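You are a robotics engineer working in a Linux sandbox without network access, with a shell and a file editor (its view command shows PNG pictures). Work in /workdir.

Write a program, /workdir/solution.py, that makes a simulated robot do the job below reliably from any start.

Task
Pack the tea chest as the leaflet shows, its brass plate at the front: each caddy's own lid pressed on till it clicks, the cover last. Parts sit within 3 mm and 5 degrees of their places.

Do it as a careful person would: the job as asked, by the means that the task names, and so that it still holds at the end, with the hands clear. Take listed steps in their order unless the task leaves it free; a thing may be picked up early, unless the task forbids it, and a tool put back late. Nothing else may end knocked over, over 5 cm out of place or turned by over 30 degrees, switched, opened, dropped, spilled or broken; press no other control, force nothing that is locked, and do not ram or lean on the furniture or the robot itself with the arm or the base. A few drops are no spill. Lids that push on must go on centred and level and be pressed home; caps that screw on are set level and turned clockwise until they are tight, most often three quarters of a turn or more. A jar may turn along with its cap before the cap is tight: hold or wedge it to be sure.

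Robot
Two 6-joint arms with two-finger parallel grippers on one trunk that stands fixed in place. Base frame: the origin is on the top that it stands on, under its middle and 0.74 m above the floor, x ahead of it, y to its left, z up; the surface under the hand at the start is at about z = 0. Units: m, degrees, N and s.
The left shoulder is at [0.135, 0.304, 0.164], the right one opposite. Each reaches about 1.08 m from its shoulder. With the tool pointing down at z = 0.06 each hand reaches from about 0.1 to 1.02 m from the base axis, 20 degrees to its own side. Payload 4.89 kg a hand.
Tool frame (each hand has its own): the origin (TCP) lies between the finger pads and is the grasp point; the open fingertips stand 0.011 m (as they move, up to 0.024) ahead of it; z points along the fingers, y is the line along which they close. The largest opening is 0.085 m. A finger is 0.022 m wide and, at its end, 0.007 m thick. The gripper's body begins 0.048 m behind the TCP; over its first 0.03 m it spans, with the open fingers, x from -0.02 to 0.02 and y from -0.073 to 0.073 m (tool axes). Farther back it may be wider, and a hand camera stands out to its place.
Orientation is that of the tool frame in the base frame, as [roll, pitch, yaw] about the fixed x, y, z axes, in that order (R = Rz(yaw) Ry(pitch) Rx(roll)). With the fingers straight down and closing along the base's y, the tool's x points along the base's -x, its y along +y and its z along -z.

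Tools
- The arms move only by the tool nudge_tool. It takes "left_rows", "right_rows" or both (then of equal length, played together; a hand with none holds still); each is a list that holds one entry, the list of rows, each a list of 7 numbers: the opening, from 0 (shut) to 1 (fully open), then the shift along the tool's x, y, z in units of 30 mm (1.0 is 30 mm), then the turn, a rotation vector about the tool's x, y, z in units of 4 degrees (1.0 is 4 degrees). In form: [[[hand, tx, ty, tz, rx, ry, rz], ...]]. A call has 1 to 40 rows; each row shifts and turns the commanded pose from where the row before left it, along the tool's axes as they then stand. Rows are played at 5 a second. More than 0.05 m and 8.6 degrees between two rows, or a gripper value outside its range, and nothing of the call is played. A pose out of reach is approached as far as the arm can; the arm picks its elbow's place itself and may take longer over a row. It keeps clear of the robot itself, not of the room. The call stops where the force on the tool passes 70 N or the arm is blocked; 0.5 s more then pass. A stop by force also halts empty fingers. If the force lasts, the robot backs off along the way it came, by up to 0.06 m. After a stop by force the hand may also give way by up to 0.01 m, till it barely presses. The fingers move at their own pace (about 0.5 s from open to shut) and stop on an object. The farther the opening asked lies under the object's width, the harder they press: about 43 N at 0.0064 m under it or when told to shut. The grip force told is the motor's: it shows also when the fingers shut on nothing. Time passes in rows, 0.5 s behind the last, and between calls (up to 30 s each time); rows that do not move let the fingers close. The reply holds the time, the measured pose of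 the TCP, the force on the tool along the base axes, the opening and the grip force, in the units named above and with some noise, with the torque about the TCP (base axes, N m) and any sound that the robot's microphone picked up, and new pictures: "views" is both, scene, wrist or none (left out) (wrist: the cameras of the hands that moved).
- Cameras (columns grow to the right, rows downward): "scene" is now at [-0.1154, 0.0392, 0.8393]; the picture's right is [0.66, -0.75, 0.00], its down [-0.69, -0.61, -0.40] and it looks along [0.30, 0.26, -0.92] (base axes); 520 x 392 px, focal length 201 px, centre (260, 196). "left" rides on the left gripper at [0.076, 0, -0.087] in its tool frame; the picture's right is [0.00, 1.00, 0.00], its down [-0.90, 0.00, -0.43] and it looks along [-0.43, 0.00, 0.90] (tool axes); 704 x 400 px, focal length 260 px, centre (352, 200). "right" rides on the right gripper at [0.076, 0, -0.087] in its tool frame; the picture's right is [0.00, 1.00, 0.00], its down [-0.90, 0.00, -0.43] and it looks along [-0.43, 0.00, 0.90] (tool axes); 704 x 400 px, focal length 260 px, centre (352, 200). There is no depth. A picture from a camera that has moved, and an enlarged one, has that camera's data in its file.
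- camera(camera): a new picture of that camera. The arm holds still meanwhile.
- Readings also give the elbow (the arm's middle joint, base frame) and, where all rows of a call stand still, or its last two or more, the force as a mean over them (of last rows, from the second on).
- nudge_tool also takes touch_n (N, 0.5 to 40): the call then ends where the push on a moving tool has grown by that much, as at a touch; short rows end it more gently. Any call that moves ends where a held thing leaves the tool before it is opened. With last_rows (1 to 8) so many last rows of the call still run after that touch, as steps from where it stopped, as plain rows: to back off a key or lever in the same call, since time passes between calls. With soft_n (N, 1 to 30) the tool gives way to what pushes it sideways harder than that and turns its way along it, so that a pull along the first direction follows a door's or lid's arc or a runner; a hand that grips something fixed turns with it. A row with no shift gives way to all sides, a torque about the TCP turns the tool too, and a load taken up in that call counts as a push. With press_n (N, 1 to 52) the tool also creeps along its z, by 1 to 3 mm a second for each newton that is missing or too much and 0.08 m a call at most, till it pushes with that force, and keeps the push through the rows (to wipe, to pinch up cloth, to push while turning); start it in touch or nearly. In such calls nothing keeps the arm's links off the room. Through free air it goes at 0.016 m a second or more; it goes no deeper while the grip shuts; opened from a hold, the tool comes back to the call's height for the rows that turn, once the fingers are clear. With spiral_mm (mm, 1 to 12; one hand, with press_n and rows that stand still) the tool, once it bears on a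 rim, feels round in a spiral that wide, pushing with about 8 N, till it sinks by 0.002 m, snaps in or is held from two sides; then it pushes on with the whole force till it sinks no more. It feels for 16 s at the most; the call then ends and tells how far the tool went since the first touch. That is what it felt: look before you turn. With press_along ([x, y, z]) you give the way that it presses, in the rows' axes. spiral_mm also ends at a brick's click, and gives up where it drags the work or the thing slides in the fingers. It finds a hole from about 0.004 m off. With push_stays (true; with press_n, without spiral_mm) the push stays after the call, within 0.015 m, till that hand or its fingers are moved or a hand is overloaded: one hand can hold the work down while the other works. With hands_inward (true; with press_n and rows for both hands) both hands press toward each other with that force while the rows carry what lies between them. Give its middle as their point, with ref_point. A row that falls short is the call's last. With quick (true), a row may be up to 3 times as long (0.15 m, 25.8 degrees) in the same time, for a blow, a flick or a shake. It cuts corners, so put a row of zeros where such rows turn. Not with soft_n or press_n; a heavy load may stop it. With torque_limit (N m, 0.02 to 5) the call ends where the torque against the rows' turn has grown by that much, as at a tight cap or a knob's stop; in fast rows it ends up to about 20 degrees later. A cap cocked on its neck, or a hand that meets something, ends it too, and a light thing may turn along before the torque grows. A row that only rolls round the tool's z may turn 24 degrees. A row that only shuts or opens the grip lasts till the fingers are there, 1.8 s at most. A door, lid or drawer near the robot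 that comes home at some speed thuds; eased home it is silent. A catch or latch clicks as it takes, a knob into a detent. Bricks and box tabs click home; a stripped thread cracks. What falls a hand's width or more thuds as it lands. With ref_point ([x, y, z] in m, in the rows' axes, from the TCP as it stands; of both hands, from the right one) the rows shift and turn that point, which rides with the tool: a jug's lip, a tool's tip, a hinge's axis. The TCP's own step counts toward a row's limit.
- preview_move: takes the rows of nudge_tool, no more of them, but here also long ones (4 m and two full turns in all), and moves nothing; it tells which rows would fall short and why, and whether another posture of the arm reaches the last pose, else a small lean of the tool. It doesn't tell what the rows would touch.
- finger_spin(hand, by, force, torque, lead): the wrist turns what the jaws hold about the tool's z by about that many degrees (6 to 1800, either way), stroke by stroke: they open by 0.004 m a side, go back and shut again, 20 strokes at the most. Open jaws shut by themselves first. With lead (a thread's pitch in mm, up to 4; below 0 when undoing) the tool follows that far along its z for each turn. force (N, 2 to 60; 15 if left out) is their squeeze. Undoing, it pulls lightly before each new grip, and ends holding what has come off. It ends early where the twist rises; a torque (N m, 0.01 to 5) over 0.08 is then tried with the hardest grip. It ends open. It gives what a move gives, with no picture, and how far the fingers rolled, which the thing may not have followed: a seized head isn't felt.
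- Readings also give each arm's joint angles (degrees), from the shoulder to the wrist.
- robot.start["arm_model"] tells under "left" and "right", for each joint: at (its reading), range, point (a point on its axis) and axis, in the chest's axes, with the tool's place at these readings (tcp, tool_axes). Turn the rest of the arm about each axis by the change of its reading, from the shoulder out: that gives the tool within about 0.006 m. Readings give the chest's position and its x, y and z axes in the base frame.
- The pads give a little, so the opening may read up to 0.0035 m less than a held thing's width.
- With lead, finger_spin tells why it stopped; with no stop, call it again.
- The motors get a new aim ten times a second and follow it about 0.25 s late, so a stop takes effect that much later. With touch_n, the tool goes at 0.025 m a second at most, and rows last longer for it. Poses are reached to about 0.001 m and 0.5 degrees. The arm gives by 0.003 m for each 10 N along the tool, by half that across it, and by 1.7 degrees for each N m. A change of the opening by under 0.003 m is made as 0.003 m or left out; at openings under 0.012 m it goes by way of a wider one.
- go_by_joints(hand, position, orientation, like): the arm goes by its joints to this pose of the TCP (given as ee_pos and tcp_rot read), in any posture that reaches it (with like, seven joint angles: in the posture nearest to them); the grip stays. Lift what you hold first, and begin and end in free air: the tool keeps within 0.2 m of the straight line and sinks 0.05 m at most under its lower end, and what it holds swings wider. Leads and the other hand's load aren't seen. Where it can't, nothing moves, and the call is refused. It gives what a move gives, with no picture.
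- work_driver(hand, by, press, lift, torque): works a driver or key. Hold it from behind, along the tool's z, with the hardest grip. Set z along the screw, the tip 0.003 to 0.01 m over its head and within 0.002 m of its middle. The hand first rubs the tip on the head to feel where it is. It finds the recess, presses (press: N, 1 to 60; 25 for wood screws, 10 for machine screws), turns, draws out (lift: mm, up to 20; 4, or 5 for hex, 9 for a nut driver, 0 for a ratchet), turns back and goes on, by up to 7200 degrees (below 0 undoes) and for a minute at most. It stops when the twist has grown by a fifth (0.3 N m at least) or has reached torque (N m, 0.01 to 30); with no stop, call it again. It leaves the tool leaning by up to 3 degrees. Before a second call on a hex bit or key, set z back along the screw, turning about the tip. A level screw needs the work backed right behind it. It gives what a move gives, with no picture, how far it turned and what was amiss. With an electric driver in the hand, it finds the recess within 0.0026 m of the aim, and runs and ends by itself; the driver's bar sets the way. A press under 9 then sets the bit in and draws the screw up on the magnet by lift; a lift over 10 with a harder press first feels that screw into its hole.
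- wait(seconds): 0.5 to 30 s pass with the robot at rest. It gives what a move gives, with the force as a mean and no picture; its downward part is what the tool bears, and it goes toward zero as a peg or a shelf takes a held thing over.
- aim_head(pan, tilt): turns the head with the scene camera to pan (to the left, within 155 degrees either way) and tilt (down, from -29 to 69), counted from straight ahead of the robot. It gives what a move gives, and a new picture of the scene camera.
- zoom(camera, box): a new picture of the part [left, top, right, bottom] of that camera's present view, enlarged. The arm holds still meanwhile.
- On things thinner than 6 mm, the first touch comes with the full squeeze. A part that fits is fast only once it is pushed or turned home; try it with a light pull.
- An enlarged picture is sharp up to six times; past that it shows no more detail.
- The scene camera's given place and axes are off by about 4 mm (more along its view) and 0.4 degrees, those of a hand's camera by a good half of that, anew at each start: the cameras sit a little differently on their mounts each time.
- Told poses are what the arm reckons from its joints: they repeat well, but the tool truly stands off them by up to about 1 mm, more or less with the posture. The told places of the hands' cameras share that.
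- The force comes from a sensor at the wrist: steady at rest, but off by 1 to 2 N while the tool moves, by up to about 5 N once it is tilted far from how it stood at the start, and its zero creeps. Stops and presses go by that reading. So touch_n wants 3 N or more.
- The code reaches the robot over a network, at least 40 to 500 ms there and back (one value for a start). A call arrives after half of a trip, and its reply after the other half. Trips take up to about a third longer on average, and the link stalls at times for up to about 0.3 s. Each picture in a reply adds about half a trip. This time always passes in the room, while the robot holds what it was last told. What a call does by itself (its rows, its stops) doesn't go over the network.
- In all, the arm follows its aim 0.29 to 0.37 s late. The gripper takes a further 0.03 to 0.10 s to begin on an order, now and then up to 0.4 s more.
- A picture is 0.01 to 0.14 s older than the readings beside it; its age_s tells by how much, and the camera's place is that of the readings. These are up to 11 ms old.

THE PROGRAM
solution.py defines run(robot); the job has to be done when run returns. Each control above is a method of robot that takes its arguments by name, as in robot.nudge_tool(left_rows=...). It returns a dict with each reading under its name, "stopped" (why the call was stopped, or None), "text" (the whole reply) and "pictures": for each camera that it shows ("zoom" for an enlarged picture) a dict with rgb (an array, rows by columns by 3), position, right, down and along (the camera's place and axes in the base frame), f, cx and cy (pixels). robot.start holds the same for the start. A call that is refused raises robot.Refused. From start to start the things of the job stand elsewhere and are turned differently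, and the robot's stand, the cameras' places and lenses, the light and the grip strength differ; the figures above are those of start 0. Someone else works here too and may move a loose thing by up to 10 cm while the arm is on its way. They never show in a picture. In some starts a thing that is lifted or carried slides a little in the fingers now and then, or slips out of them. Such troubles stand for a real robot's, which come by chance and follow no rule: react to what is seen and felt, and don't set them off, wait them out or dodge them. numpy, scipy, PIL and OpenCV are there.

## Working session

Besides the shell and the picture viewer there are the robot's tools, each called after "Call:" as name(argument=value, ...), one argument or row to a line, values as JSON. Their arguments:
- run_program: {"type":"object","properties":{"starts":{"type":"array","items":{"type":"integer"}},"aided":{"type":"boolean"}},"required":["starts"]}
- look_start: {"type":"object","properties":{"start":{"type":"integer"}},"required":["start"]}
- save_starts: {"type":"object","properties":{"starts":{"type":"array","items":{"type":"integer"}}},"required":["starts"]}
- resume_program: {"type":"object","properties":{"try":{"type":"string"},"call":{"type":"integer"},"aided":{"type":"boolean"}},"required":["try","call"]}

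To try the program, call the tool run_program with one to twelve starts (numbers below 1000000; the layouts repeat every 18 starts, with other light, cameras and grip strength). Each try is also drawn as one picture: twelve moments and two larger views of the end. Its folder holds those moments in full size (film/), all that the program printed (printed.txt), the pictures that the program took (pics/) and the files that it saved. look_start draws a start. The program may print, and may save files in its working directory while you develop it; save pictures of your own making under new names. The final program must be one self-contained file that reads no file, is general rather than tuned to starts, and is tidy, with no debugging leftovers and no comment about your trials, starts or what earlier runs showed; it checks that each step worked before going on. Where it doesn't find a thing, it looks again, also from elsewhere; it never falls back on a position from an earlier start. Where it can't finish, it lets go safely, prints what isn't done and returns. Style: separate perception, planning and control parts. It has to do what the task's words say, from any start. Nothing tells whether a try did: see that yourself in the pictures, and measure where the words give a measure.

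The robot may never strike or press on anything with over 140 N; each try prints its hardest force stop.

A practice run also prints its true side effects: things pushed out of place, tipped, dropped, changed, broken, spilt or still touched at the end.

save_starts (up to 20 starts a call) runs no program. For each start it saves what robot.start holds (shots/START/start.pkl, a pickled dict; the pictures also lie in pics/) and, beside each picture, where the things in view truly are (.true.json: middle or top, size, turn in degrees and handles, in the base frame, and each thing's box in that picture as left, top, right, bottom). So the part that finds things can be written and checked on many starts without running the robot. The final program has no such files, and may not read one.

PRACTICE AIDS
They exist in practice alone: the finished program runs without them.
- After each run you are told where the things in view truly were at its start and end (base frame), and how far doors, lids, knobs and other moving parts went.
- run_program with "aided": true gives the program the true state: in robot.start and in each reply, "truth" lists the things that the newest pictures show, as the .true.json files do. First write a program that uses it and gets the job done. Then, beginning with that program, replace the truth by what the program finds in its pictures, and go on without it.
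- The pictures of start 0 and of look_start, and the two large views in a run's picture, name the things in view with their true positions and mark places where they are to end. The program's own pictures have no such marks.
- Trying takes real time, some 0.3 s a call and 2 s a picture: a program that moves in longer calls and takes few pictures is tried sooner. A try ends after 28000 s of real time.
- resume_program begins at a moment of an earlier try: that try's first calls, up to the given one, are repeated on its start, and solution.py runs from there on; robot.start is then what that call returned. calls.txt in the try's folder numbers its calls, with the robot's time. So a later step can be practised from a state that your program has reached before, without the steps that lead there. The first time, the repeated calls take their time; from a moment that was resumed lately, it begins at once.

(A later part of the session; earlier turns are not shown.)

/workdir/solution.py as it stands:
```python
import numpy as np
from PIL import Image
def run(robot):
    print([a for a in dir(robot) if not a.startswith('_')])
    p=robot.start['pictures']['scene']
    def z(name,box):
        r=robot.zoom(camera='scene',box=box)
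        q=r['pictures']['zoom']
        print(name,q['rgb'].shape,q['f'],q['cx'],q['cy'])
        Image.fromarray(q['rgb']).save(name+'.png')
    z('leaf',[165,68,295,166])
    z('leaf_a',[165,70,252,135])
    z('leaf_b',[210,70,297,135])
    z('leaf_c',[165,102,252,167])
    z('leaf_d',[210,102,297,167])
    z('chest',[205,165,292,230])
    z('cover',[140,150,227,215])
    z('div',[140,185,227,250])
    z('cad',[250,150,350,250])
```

Call:
run_program(
  starts=[4],
  aided=true,
)

```text
start 4: the program ran to its end; ended at 6 s after 9 calls; force stops 0; side effects: none; picture: runs/004_start4/film.png
truly, at the start (base frame, m): long divider middle [0.287, 0.22, 0.026], turned -90.0 degrees; short divider middle [0.247, 0.22, 0.026], turned -90.0 degrees; short divider middle [0.207, 0.22, 0.026], turned -90.0 degrees; green tea caddy middle [0.285, -0.24, 0.03], turned -86.0 degrees; red tea caddy middle [0.141, -0.29, 0.03], turned -101.0 degrees; yellow tea caddy middle [0.285, -0.168, 0.03], turned -99.0 degrees; blue tea caddy middle [0.135, -0.069, 0.03], turned -78.0 degrees; white tea caddy middle [0.273, -0.34, 0.03], turned -104.0 degrees; black tea caddy middle [0.2, -0.18, 0.03], turned -121.0 degrees; chest cover middle [0.4, 0.222, 0.037], turned -92.0 degrees; green caddy lid middle [0.456, -0.308, 0.008], turned -89.0 degrees; red caddy lid middle [0.366, -0.166, 0.008], turned -91.0 degrees; yellow caddy lid middle [0.436, -0.112, 0.008], turned -81.0 degrees; blue caddy lid middle [0.373, -0.271, 0.008], turned -87.0 degrees; white caddy lid middle [0.435, -0.183, 0.008], turned -99.0 degrees; black caddy lid middle [0.413, -0.015, 0.008], turned -71.0 degrees
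truly, at the end (base frame, m): long divider middle [0.287, 0.22, 0.026], turned -90.0 degrees; short divider middle [0.247, 0.22, 0.026], turned -90.0 degrees; short divider middle [0.207, 0.22, 0.026], turned -90.0 degrees; green tea caddy middle [0.285, -0.24, 0.03], turned -86.0 degrees; red tea caddy middle [0.141, -0.29, 0.03], turned -101.0 degrees; yellow tea caddy middle [0.285, -0.168, 0.03], turned -99.0 degrees; blue tea caddy middle [0.135, -0.069, 0.03], turned -78.0 degrees; white tea caddy middle [0.273, -0.34, 0.03], turned -104.0 degrees; black tea caddy middle [0.2, -0.18, 0.03], turned -121.0 degrees; chest cover middle [0.4, 0.222, 0.037], turned -92.0 degrees; green caddy lid middle [0.456, -0.308, 0.008], turned -89.0 degrees; red caddy lid middle [0.366, -0.166, 0.008], turned -91.0 degrees; yellow caddy lid middle [0.436, -0.112, 0.008], turned -81.0 degrees; blue caddy lid middle [0.373, -0.271, 0.008], turned -87.0 degrees; white caddy lid middle [0.435, -0.183, 0.008], turned -99.0 degrees; black caddy lid middle [0.413, -0.015, 0.008], turned -71.0 degrees
['Refused', 'start']
leaf (392, 520, 3) 965.4 380.0 512.0
leaf_a (392, 520, 3) 1442.6 567.8 754.9
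leaf_b (392, 520, 3) 1442.6 298.9 754.9
leaf_c (392, 520, 3) 1442.6 567.8 563.6
leaf_d (392, 520, 3) 1442.6 298.9 563.6
chest (392, 520, 3) 1442.6 328.7 187.0
cover (392, 520, 3) 1442.6 717.2 276.7
div (392, 520, 3) 1442.6 717.2 67.5
cad (392, 520, 3) 946.1 103.2 180.3
```

```bash
cd /workdir; ls runs/004_start4; cat > mos.py <<'EOF'
import sys
from PIL import Image
def mos(files,out,cols,scale=1):
    ims=[Image.open(f).convert('RGB') for f in files]
    ims=[i.resize((int(i.width*scale),int(i.height*scale)),Image.LANCZOS) for i in ims]
    w=max(i.width for i in ims);h=max(i.height for i in ims)
    rows=(len(ims)+cols-1)//cols
    M=Image.new('RGB',(w*cols,h*rows))
    for k,i in enumerate(ims): M.paste(i,(w*(k%cols),h*(k//cols)))
    M.save(out)
if __name__=='__main__':
    mos(sys.argv[4:],sys.argv[1],int(sys.argv[2]),float(sys.argv[3]))
EOF
cd runs/004_start4; python3 ../../mos.py /workdir/pics/a.png 2 1.5 pics/002_zoom.png pics/003_zoom.png pics/004_zoom.png pics/005_zoom.png;  python3 ../../mos.py /workdir/pics/b.png 2 1.5 pics/006_zoom.png pics/007_zoom.png pics/008_zoom.png pics/009_zoom.png
```

```text
cad.png
calls.txt
chest.png
cover.png
div.png
film
film.png
leaf.png
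leaf_a.png
leaf_b.png
leaf_c.png
leaf_d.png
pics
printed.txt
solution.py
```

View /workdir/pics/a.png

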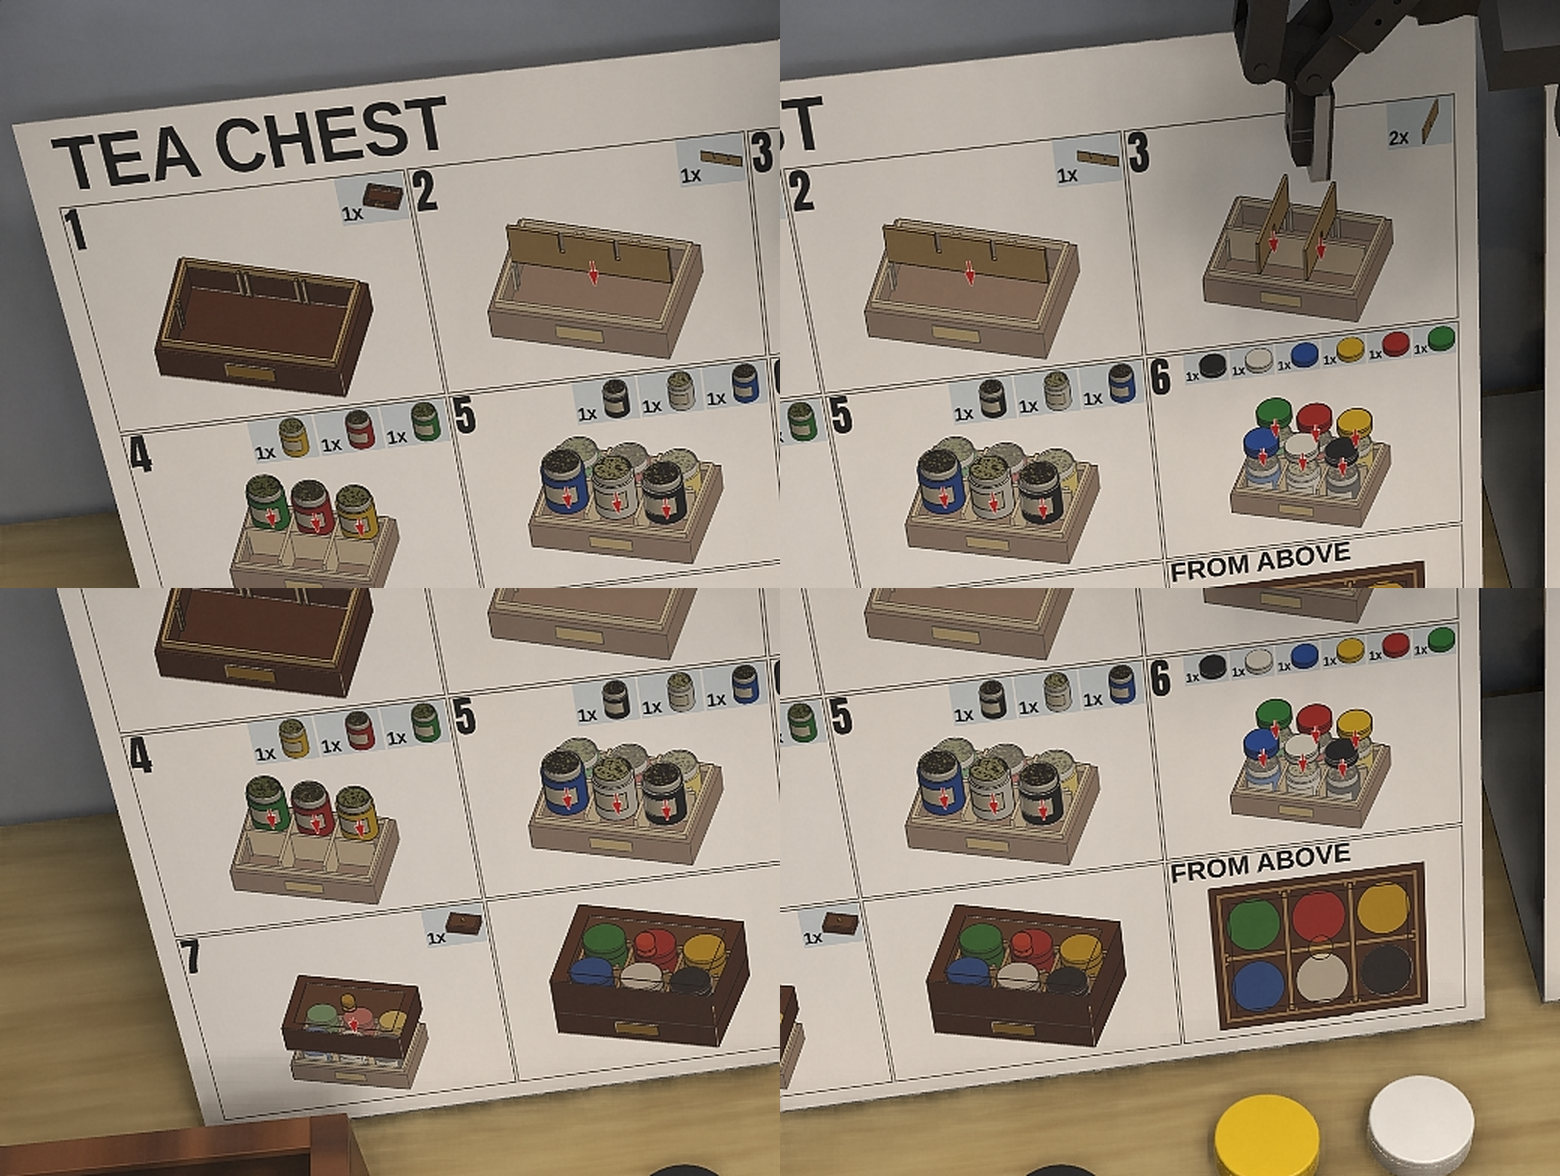

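View /workdir/pics/b.png

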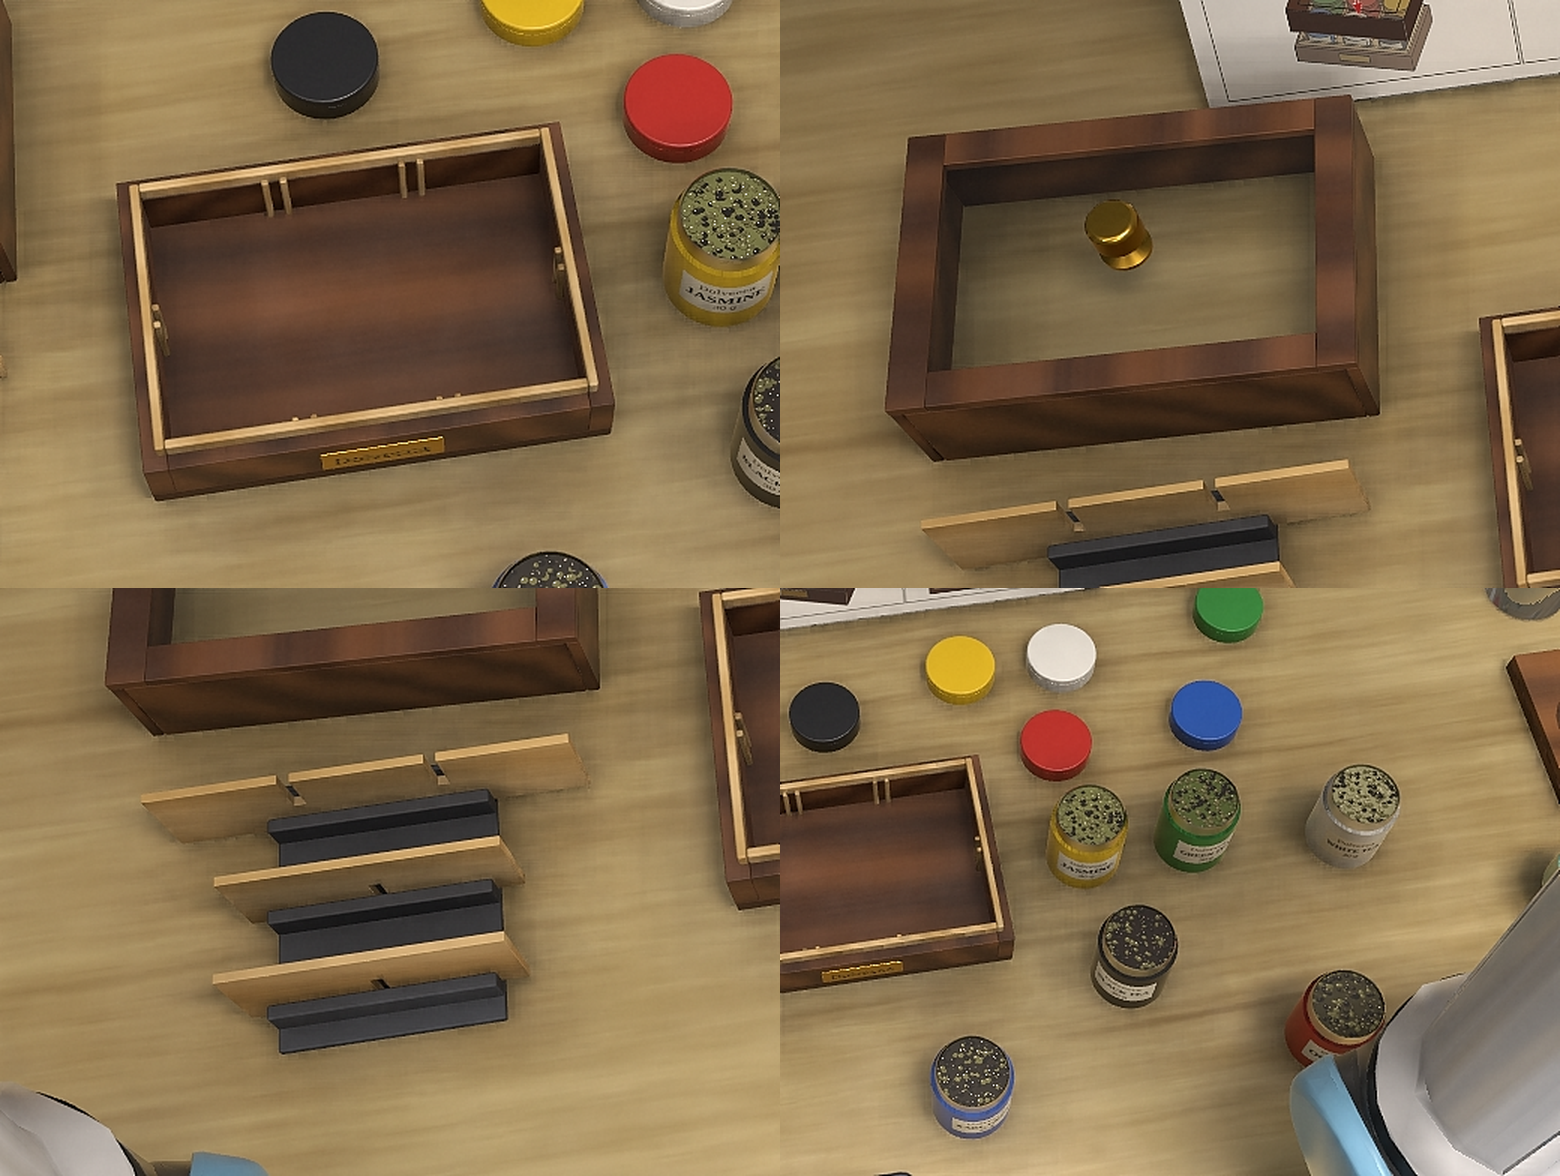

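View /workdir/runs/004_start4/film.png

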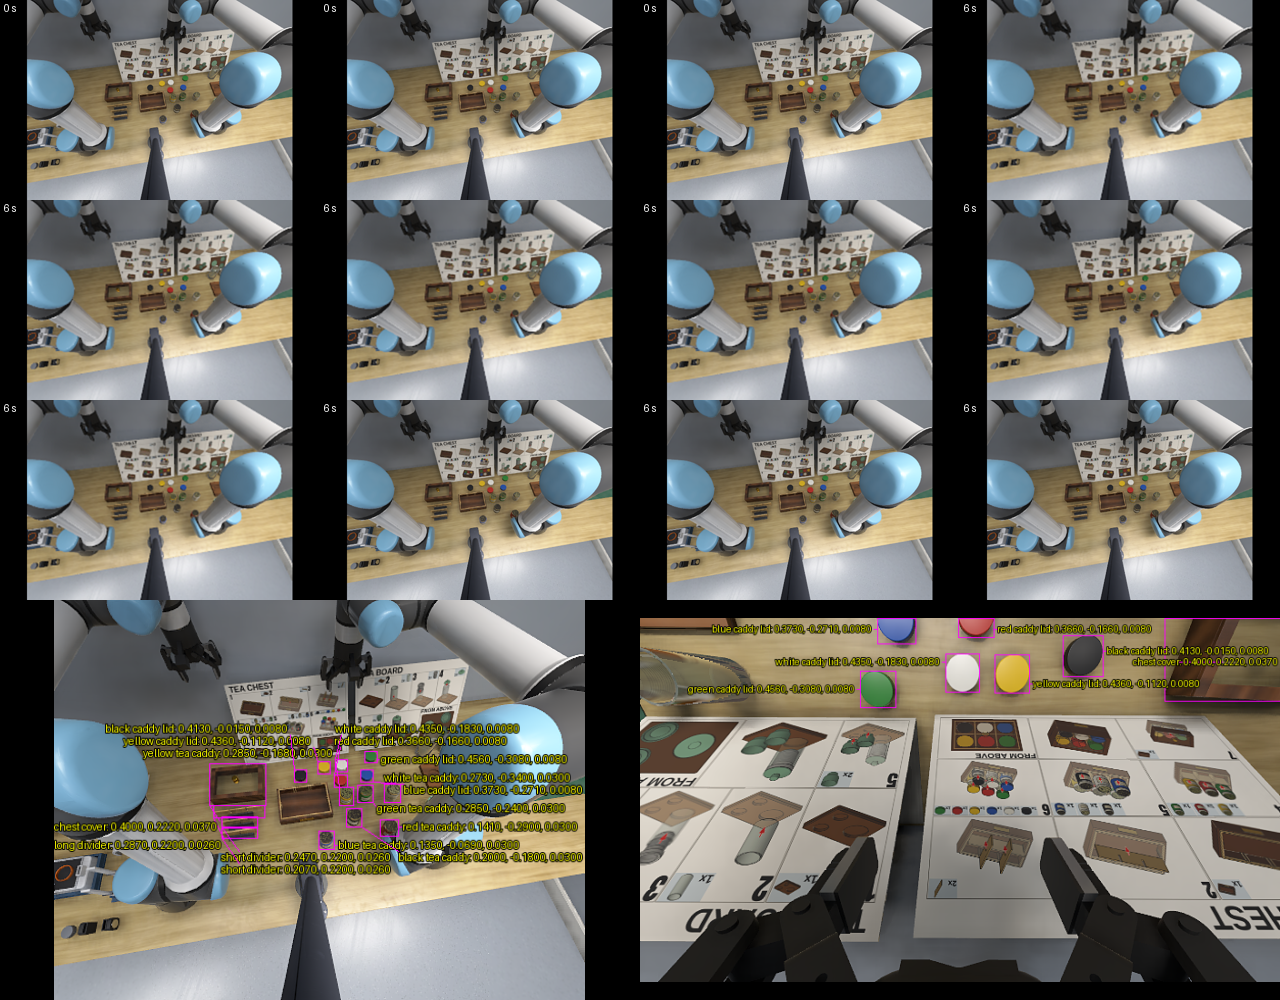

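```bash
cd /workdir; mkdir -p dev; cat > dev/base0.py <<'EOF'
import numpy as np, pickle
from scipy.spatial.transform import Rotation as Rot
def rpy(a): return Rot.from_euler('xyz',a,degrees=True).as_matrix()
def down(yaw,pitch=0):
    return Rot.from_euler('z',yaw,degrees=True).as_matrix()@np.diag([-1.,1,-1])@Rot.from_euler('y',pitch,degrees=True).as_matrix()
class Arm:
    def __init__(s,robot,side):
        s.robot=robot;s.side=side;s.open=1.0;s.take(robot.start)
    def take(s,r):
        s.r=r;s.p=np.array(r[s.side+'_ee_pos']);s.R=rpy(r[s.side+'_tcp_rot']);s.gap=r[s.side+'_finger_gap'];s.F=np.array(r[s.side+'_wrist_force'])
    def rows(s,p,R,step=0.04,turn=7.0):
        rv=Rot.from_matrix(s.R.T@R).as_rotvec()
        n=int(max(1,np.ceil(np.linalg.norm(p-s.p)/step),np.ceil(np.degrees(np.linalg.norm(rv))/turn)))
        out=[];Rc=s.R.copy();d=(p-s.p)/n;dR=Rot.from_rotvec(rv/n).as_matrix()
        for i in range(n):
            out.append([s.open,*(Rc.T@d/0.03),*(np.degrees(rv)/n/4)]);Rc=Rc@dR
        return [[float(x) for x in r] for r in out]
    def go(s,p,R=None,step=0.04,**k):
        p=np.array(p,float);R=s.R if R is None else R
        rows=s.rows(p,R,step)
        while rows:
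            r=s.robot.nudge_tool(**{s.side+'_rows':[rows[:40]]},**k);rows=rows[40:];s.take(r)
            if r['stopped']: print('STOPPED',r['stopped']);break
        print(s.side,'go',p,'err mm',np.round((s.p-p)*1000,2),np.round(np.degrees(Rot.from_matrix(s.R@R.T).as_rotvec()),2),'F',s.F,'gap',s.gap,'t',r['time'])
        return r
    def grip(s,gap,n=1,**k):
        s.open=float(np.clip(gap/0.085,0,1))
        r=s.robot.nudge_tool(**{s.side+'_rows':[[[s.open,0,0,0,0,0,0]]*n]},**k);s.take(r)
        print('grip',gap,s.gap,r[s.side+'_grasp_force'],s.F,r['time'])
        return r
SHOTS=[]
def shot(arm,name,box=None):
    r=arm.robot.camera(camera=arm.side) if box is None else arm.robot.zoom(camera=arm.side,box=box)
    q=dict(list(r['pictures'].values())[0]);q['name']=name;q['tcp']=arm.p.copy();q['R']=arm.R.copy();q['gap']=arm.gap;q['side']=arm.side
    SHOTS.append(q);pickle.dump(SHOTS,open('shots.pkl','wb'));return q
def proj(q,P):
    d=np.asarray(P,float)-q['position']
    return np.stack([q['cx']+q['f']*(d@q['right'])/(d@q['along']),q['cy']+q['f']*(d@q['down'])/(d@q['along'])],-1)
def aim(arm,P,dist,yaw,pitch=0):
    R=down(yaw,pitch);al=R@np.array([-0.43,0,0.903]);c=np.array(P)-al*dist
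    return c-R@np.array([0.076,0,-0.087]),R
EOF
cat dev/base0.py > solution.py; cat >> solution.py <<'EOF'
def run(robot):
    L=Arm(robot,'left');Rr=Arm(robot,'right')
    r=L.go([0.33,0.1,0.28]); print(r.keys()); print(r['text'])
    r=robot.preview_move(left_rows=[[[1,8,-8,7,0,0,0]]]); print(r)
    r=robot.preview_move(left_rows=[[[1,1,0,0,0,0,0]]]); print(r)
    C=[0.29,0.02,0.03]
    for yaw,dist in [(0,0.25),(-45,0.25),(-90,0.25),(-135,0.25),(-180,0.25),(-90,0.3),(0,0.3)]:
        L.go(*aim(L,C,dist,yaw))
        q=shot(L,f'full{yaw}_{dist}')
        shot(L,f'z{yaw}_{dist}',[352-190,200-108,352+190,200+108] if yaw in(0,-180) else [352-230,200-131,352+230,200+131])
        if yaw in (0,-90):
            for nm,P in [('c1',[0.35,0.1,0.04]),('c2',[0.35,-0.06,0.04]),('c3',[0.23,0.1,0.04]),('c4',[0.23,-0.06,0.04])][:4 if dist==0.25 else 0]:
                u,v=proj(q,P);shot(L,f'{nm}_{yaw}',[int(u-70),int(v-40),int(u+70),int(v+40)])
    print(robot.camera(camera='left')['text']); print(robot.zoom(camera='left',box=[300,100,417.3,166.7])['text'])
EOF
```

```text
(no output)
```

Call:
run_program(
  starts=[4],
  aided=true,
)

```text
start 4: the program ran to its end; ended at 36 s after 34 calls; force stops 0; side effects: none; picture: runs/005_start4/film.png
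truly, at the start (base frame, m): long divider middle [0.287, 0.22, 0.026], turned -90.0 degrees; short divider middle [0.247, 0.22, 0.026], turned -90.0 degrees; short divider middle [0.207, 0.22, 0.026], turned -90.0 degrees; green tea caddy middle [0.285, -0.24, 0.03], turned -86.0 degrees; red tea caddy middle [0.141, -0.29, 0.03], turned -101.0 degrees; yellow tea caddy middle [0.285, -0.168, 0.03], turned -99.0 degrees; blue tea caddy middle [0.135, -0.069, 0.03], turned -78.0 degrees; white tea caddy middle [0.273, -0.34, 0.03], turned -104.0 degrees; black tea caddy middle [0.2, -0.18, 0.03], turned -121.0 degrees; chest cover middle [0.4, 0.222, 0.037], turned -92.0 degrees; green caddy lid middle [0.456, -0.308, 0.008], turned -89.0 degrees; red caddy lid middle [0.366, -0.166, 0.008], turned -91.0 degrees; yellow caddy lid middle [0.436, -0.112, 0.008], turned -81.0 degrees; blue caddy lid middle [0.373, -0.271, 0.008], turned -87.0 degrees; white caddy lid middle [0.435, -0.183, 0.008], turned -99.0 degrees; black caddy lid middle [0.413, -0.015, 0.008], turned -71.0 degrees
truly, at the end (base frame, m): long divider middle [0.287, 0.22, 0.026], turned -90.0 degrees; short divider middle [0.247, 0.22, 0.026], turned -90.0 degrees; short divider middle [0.207, 0.22, 0.026], turned -90.0 degrees; green tea caddy middle [0.285, -0.24, 0.03], turned -86.0 degrees; red tea caddy middle [0.141, -0.29, 0.03], turned -101.0 degrees; yellow tea caddy middle [0.285, -0.168, 0.03], turned -99.0 degrees; blue tea caddy middle [0.135, -0.069, 0.03], turned -78.0 degrees; white tea caddy middle [0.273, -0.34, 0.03], turned -104.0 degrees; black tea caddy middle [0.2, -0.18, 0.03], turned -121.0 degrees; chest cover middle [0.4, 0.222, 0.037], turned -92.0 degrees;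 green caddy lid middle [0.456, -0.308, 0.008], turned -89.0 degrees; red caddy lid middle [0.366, -0.166, 0.008], turned -91.0 degrees; yellow caddy lid middle [0.436, -0.112, 0.008], turned -81.0 degrees; blue caddy lid middle [0.373, -0.271, 0.008], turned -87.0 degrees; white caddy lid middle [0.435, -0.183, 0.008], turned -99.0 degrees; black caddy lid middle [0.413, -0.015, 0.008], turned -71.0 degrees
ilt': 0, 'foot_top_z': [0.0, 0.06]}, {'name': 'yellow tea caddy', 'centre': [0.285, -0.168, 0.03], 'size': [0.048, 0.048, 0.06], 'yaw': -99.0, 'tilt': 0, 'foot_top_z': [0.0, 0.06]}, {'name': 'blue tea caddy', 'centre': [0.135, -0.069, 0.03], 'size': [0.048, 0.048, 0.06], 'yaw': -78.0, 'tilt': 0, 'foot_top_z': [0.0, 0.06]}, {'name': 'white tea caddy', 'centre': [0.273, -0.34, 0.03], 'size': [0.048, 0.048, 0.06], 'yaw': -104.0, 'tilt': 0, 'foot_top_z': [0.0, 0.06]}, {'name': 'black tea caddy', 'centre': [0.2, -0.18, 0.03], 'size': [0.048, 0.048, 0.06], 'yaw': -121.0, 'tilt': 0, 'foot_top_z': [0.0, 0.06]}, {'name': 'chest cover', 'centre': [0.4, 0.222, 0.037], 'size': [0.19, 0.132, 0.073], 'yaw': -92.0, 'tilt': 0, 'foot_top_z': [0.0, 0.073]}, {'name': 'green caddy lid', 'centre': [0.456, -0.308, 0.008], 'size': [0.048, 0.048, 0.015], 'yaw': -89.0, 'tilt': 0, 'foot_top_z': [0.0, 0.015]}, {'name': 'red caddy lid', 'centre': [0.366, -0.166, 0.008], 'size': [0.048, 0.048, 0.015], 'yaw': -91.0, 'tilt': 0, 'foot_top_z': [0.0, 0.015]}, {'name': 'yellow caddy lid', 'centre': [0.436, -0.112, 0.008], 'size': [0.048, 0.048, 0.015], 'yaw': -81.0, 'tilt': 0, 'foot_top_z': [0.0, 0.015]}, {'name': 'blue caddy lid', 'centre': [0.373, -0.271, 0.008], 'size': [0.048, 0.048, 0.015], 'yaw': -87.0, 'tilt': 0, 'foot_top_z': [0.0, 0.015]}, {'name': 'white caddy lid', 'centre': [0.435, -0.183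, 0.008], 'size': [0.048, 0.048, 0.015], 'yaw': -99.0, 'tilt': 0, 'foot_top_z': [0.0, 0.015]}, {'name': 'black caddy lid', 'centre': [0.413, -0.015, 0.008], 'size': [0.048, 0.048, 0.015], 'yaw': -71.0, 'tilt': 0, 'foot_top_z': [0.0, 0.015]}], 'pictures': {}}
left go [0.2585  0.02    0.16875] err mm [-0.5   0.5   0.15] [ 0. -0. -0.] F [0.7 0.5 0.1] gap 0.0851 t 5.1
left go [0.26772614 0.04227386 0.16875   ] err mm [-0.33 -0.67 -0.35] [-0.21  0.21 -0.1 ] F [ 0.2 -0.7 -1.1] gap 0.0851 t 10.9
left go [0.29    0.0515  0.16875] err mm [0.2  0.3  0.55] [0.2 0.  0.1] F [-1.4 -0.1 -0.2] gap 0.0851 t 14.7
left go [0.31227386 0.04227386 0.16875   ] err mm [ 0.53 -0.27 -0.55] [ 0.14  0.14 -0.  ] F [-0.3  0.5 -0.5] gap 0.0851 t 20.4
left go [0.3215  0.02    0.16875] err mm [-0.2   0.3   0.65] [ 0.1  0.  -0. ] F [-0.6  0.3 -0.2] gap 0.0851 t 23.9
left go [0.29   0.073  0.2139] err mm [ 0.1  0.1 -0.7] [-0.6 -0.4 -0.1] F [ 0.  -0.9 -0.8] gap 0.0851 t 28.7
left go [0.237  0.02   0.2139] err mm [-0.4 -0.3  0. ] [0.2 0.4 0.1] F [-0.2  0.5 -0.4] gap 0.0851 t 33.5
taken
6.00 times; it has an f, cx and cy of its own
```

```bash
cd /workdir; cut -c1-900 runs/005_start4/printed.txt | head -40; head -c 1200 runs/005_start4/calls.txt; cat > dev/show.py <<'EOF'
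import pickle,sys,numpy as np,cv2
def sheet(ims,out,cols,scale=1,names=None):
    ims=[cv2.resize(i,None,fx=scale,fy=scale,interpolation=cv2.INTER_AREA if scale<1 else cv2.INTER_CUBIC) for i in ims]
    h=max(i.shape[0] for i in ims);w=max(i.shape[1] for i in ims);rows=(len(ims)+cols-1)//cols
    M=np.zeros((h*rows,w*cols,3),np.uint8)
    for k,i in enumerate(ims):
        M[h*(k//cols):h*(k//cols)+i.shape[0],w*(k%cols):w*(k%cols)+i.shape[1]]=i
        if names: cv2.putText(M,str(names[k]),(w*(k%cols)+4,h*(k//cols)+16),0,0.5,(255,0,255),1)
    cv2.imwrite(out,M[...,::-1])
if __name__=='__main__':
    S=pickle.load(open(sys.argv[1],'rb'))
    if len(sys.argv)==2: print([(i,s['name']) for i,s in enumerate(S)]);sys.exit()
    idx=[int(a) for a in sys.argv[4:]]
    sheet([S[i]['rgb'] for i in idx],'/workdir/pics/a.png',int(sys.argv[2]),float(sys.argv[3]),[f"{i} {S[i]['name']}" for i in idx])
EOF
python3 dev/show.py runs/005_start4/shots.pkl; python3 dev/show.py runs/005_start4/shots.pkl 2 1 0 1 2 3 4 5 9 11
```

```text
left go [0.33 0.1  0.28] err mm [0.2 0.2 0.1] [ 0.1 -0.2  0. ] F [-0.2 -0.1 -0.5] gap 0.0851 t 2.5
dict_keys(['stopped', 'text', 'time', 'left_ee_pos', 'left_tcp_rot', 'left_wrist_force', 'left_wrist_torque', 'left_finger_gap', 'left_grasp_force', 'left_joint angles', 'left_elbow', 'right_ee_pos', 'right_tcp_rot', 'right_wrist_force', 'right_wrist_torque', 'right_finger_gap', 'right_grasp_force', 'right_joint angles', 'right_elbow', "left joints allow a turn about the tool's z of", 'chest position', 'chest axes', 'head pan, tilt', 'truth', 'pictures'])
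time: 2.5
left_ee_pos: [0.3302, 0.1002, 0.2801]
left_tcp_rot: [179.8, 0.3, -180.0]
left_wrist_force: [-0.2, -0.1, -0.5]
left_wrist_torque: [0.02, 0.01, -0.02]
left_finger_gap: 0.0851
left_grasp_force: 0.0
left_joint angles: [31.3, -12.4, 0.0, 110.8, 98.5, 90.3, 31.3]
left_elbow: [-0.022, 0.462, 0.5788]
right_ee_pos: [0.5294, -0.1869, 0.3072]
right_tcp_rot: [-179.9, 0.1, -179.9]
right_wrist_force: [0.0, 0.1, 0.1]
right_wrist_torque: [0.0, 0.0, 0.01]
right_finger_gap: 0.0851
right_grasp_force: 0.1
right_joint angles: [11.6, 2.2, 0.0, 93.6, 95.8, 90.1, 11.6]
right_elbow: [0.0749, -0.41, 0.5891]
left joints allow a turn about the tool's z of: [200.0, -140.0]
chest position: [0.0001, -0.0001, 0.164]
chest axes: [[1.0, 0.0, 0.0], [0.0, 1.0, 0.0], [0.0, 0.0, 1.0]]
head pan, tilt: [-9.2, 64.4]
{'stopped': None, 'text': 'every row is in reach', 'every row is in reach': '', 'truth': [{'name': 'long divider', 'centre': [0.287, 0.22, 0.026], 'size': [0.169, 0.004, 0.044], 'yaw': -90.0, 'tilt': 0, 'foot_top_z': [0.004, 0.048]}, {'name': 'short divider', 'centre': [0.247, 0.22, 0.026], 'size': [0.111, 0.004, 0.044], 'yaw': -90.0, 'tilt': 0, 'foot_top_z': [0.004, 0.048]}, {'name': 'short divider', 'centre': [0.207, 0.22, 0.026], 'size': [0.111, 0.004, 0.044], 'yaw': -90.0, 'tilt': 0, 'foot_top_z': [0.004, 0.048]}, {'name': 'green tea caddy', 'centre': [0.285, -0.24, 0.03], 'size': [0.048, 0.048, 0.06], 'yaw': -86.0, 'tilt': 0, 'foot_top_z': [0.0, 0.06]}, {'name': 'red tea caddy', 'centre': [0.141, -0.29, 0.03], 'size': [0.048, 0.048, 0.06], 'yaw': -101.0, 'tilt': 0, 'foot_top_z': [0.0, 0.06]}, {'name': 'yellow tea caddy', 'centre': [0.285, -0.168, 0.03], 'size': [0.048, 0.048, 0.06],
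{'stopped': None, 'text': 'every row is in reach', 'every row is in reach': '', 'truth': [{'name': 'long divider', 'centre': [0.287, 0.22, 0.026], 'size': [0.169, 0.004, 0.044], 'yaw': -90.0, 'tilt': 0, 'foot_top_z': [0.004, 0.048]}, {'name': 'short divider', 'centre': [0.247, 0.22, 0.026], 'size': [0.111, 0.004, 0.044], 'yaw': -90.0, 'tilt': 0, 'foot_top_z': [0.004, 0.048]}, {'name': 'short divider', 'centre': [0.207, 0.22, 0.026], 'size': [0.111, 0.004, 0.044], 'yaw': -90.0, 'tilt': 0, 'foot_top_z': [0.004, 0.048]}, {'name': 'green tea caddy', 'centre': [0.285, -0.24, 0.03], 'size': [0.048, 0.048, 0.06], 'yaw': -86.0, 'tilt': 0, 'foot_top_z': [0.0, 0.06]}, {'name': 'red tea caddy', 'centre': [0.141, -0.29, 0.03], 'size': [0.048, 0.048, 0.06], 'yaw': -101.0, 'tilt': 0, 'foot_top_z': [0.0, 0.06]}, {'name': 'yellow tea caddy', 'centre': [0.285, -0.168, 0.03], 'size': [0.048, 0.048, 0.06],
left go [0.2585  0.02    0.16875] err mm [-0.5   0.5   0.15] [ 0. -0. -0.] F [0.7 0.5 0.1] gap 0.0851 t 5.1
left go [0.26772614 0.04227386 0.16875   ] err mm [-0.33 -0.67 -0.35] [-0.21  0.21 -0.1 ] F [ 0.2 -0.7 -1.1] gap 0.0851 t 10.9
left go [0.29    0.0515  0.16875] err mm [0.2  0.3  0.55] [0.2 0.  0.1] F [-1.4 -0.1 -0.2] gap 0.0851 t 14.7
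left go [0.31227386 0.04227386 0.16875   ] err mm [ 0.53 -0.27 -0.55] [ 0.14  0.14 -0.  ] F [-0.3  0.5 -0.5] gap 0.0851 t 20.4
left go [0.3215  0.02    0.16875] err mm [-0.2   0.3   0.65] [ 0.1  0.  -0. ] F [-0.6  0.3 -0.2] gap 0.0851 t 23.9
left go [0.29   0.073  0.2139] err mm [ 0.1  0.1 -0.7] [-0.6 -0.4 -0.1] F [ 0.  -0.9 -0.8] gap 0.0851 t 28.7
left go [0.237  0.02   0.2139] err mm [-0.4 -0.3  0. ] [0.2 0.4 0.1] F [-0.2  0.5 -0.4] gap 0.0851 t 33.5
taken
6.00 times; it has an f, cx and cy of its own
1 2.5 s nudge_tool
2 2.9 s preview_move
3 3.3 s preview_move
4 5.1 s nudge_tool
5 5.5 s camera
6 6.0 s zoom
7 6.6 s zoom
8 7.2 s zoom
9 7.7 s zoom
10 8.3 s zoom
11 10.9 s nudge_tool
12 11.4 s camera
13 12.0 s zoom
14 14.7 s nudge_tool
15 15.0 s camera
16 15.6 s zoom
17 16.1 s zoom
18 16.7 s zoom
19 17.2 s zoom
20 17.8 s zoom
21 20.4 s nudge_tool
22 20.7 s camera
23 21.3 s zoom
24 23.9 s nudge_tool
25 24.3 s camera
26 24.9 s zoom
27 28.7 s nudge_tool
28 29.1 s camera
29 29.7 s zoom
30 33.5 s nudge_tool
31 33.9 s camera
32 34.5 s zoom
33 35.0 s camera
34 35.5 s zoom
[(0, 'full0_0.25'), (1, 'z0_0.25'), (2, 'c1_0'), (3, 'c2_0'), (4, 'c3_0'), (5, 'c4_0'), (6, 'full-45_0.25'), (7, 'z-45_0.25'), (8, 'full-90_0.25'), (9, 'z-90_0.25'), (10, 'c1_-90'), (11, 'c2_-90'), (12, 'c3_-90'), (13, 'c4_-90'), (14, 'full-135_0.25'), (15, 'z-135_0.25'), (16, 'full-180_0.25'), (17, 'z-180_0.25'), (18, 'full-90_0.3'), (19, 'z-90_0.3'), (20, 'full0_0.3'), (21, 'z0_0.3')]
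```

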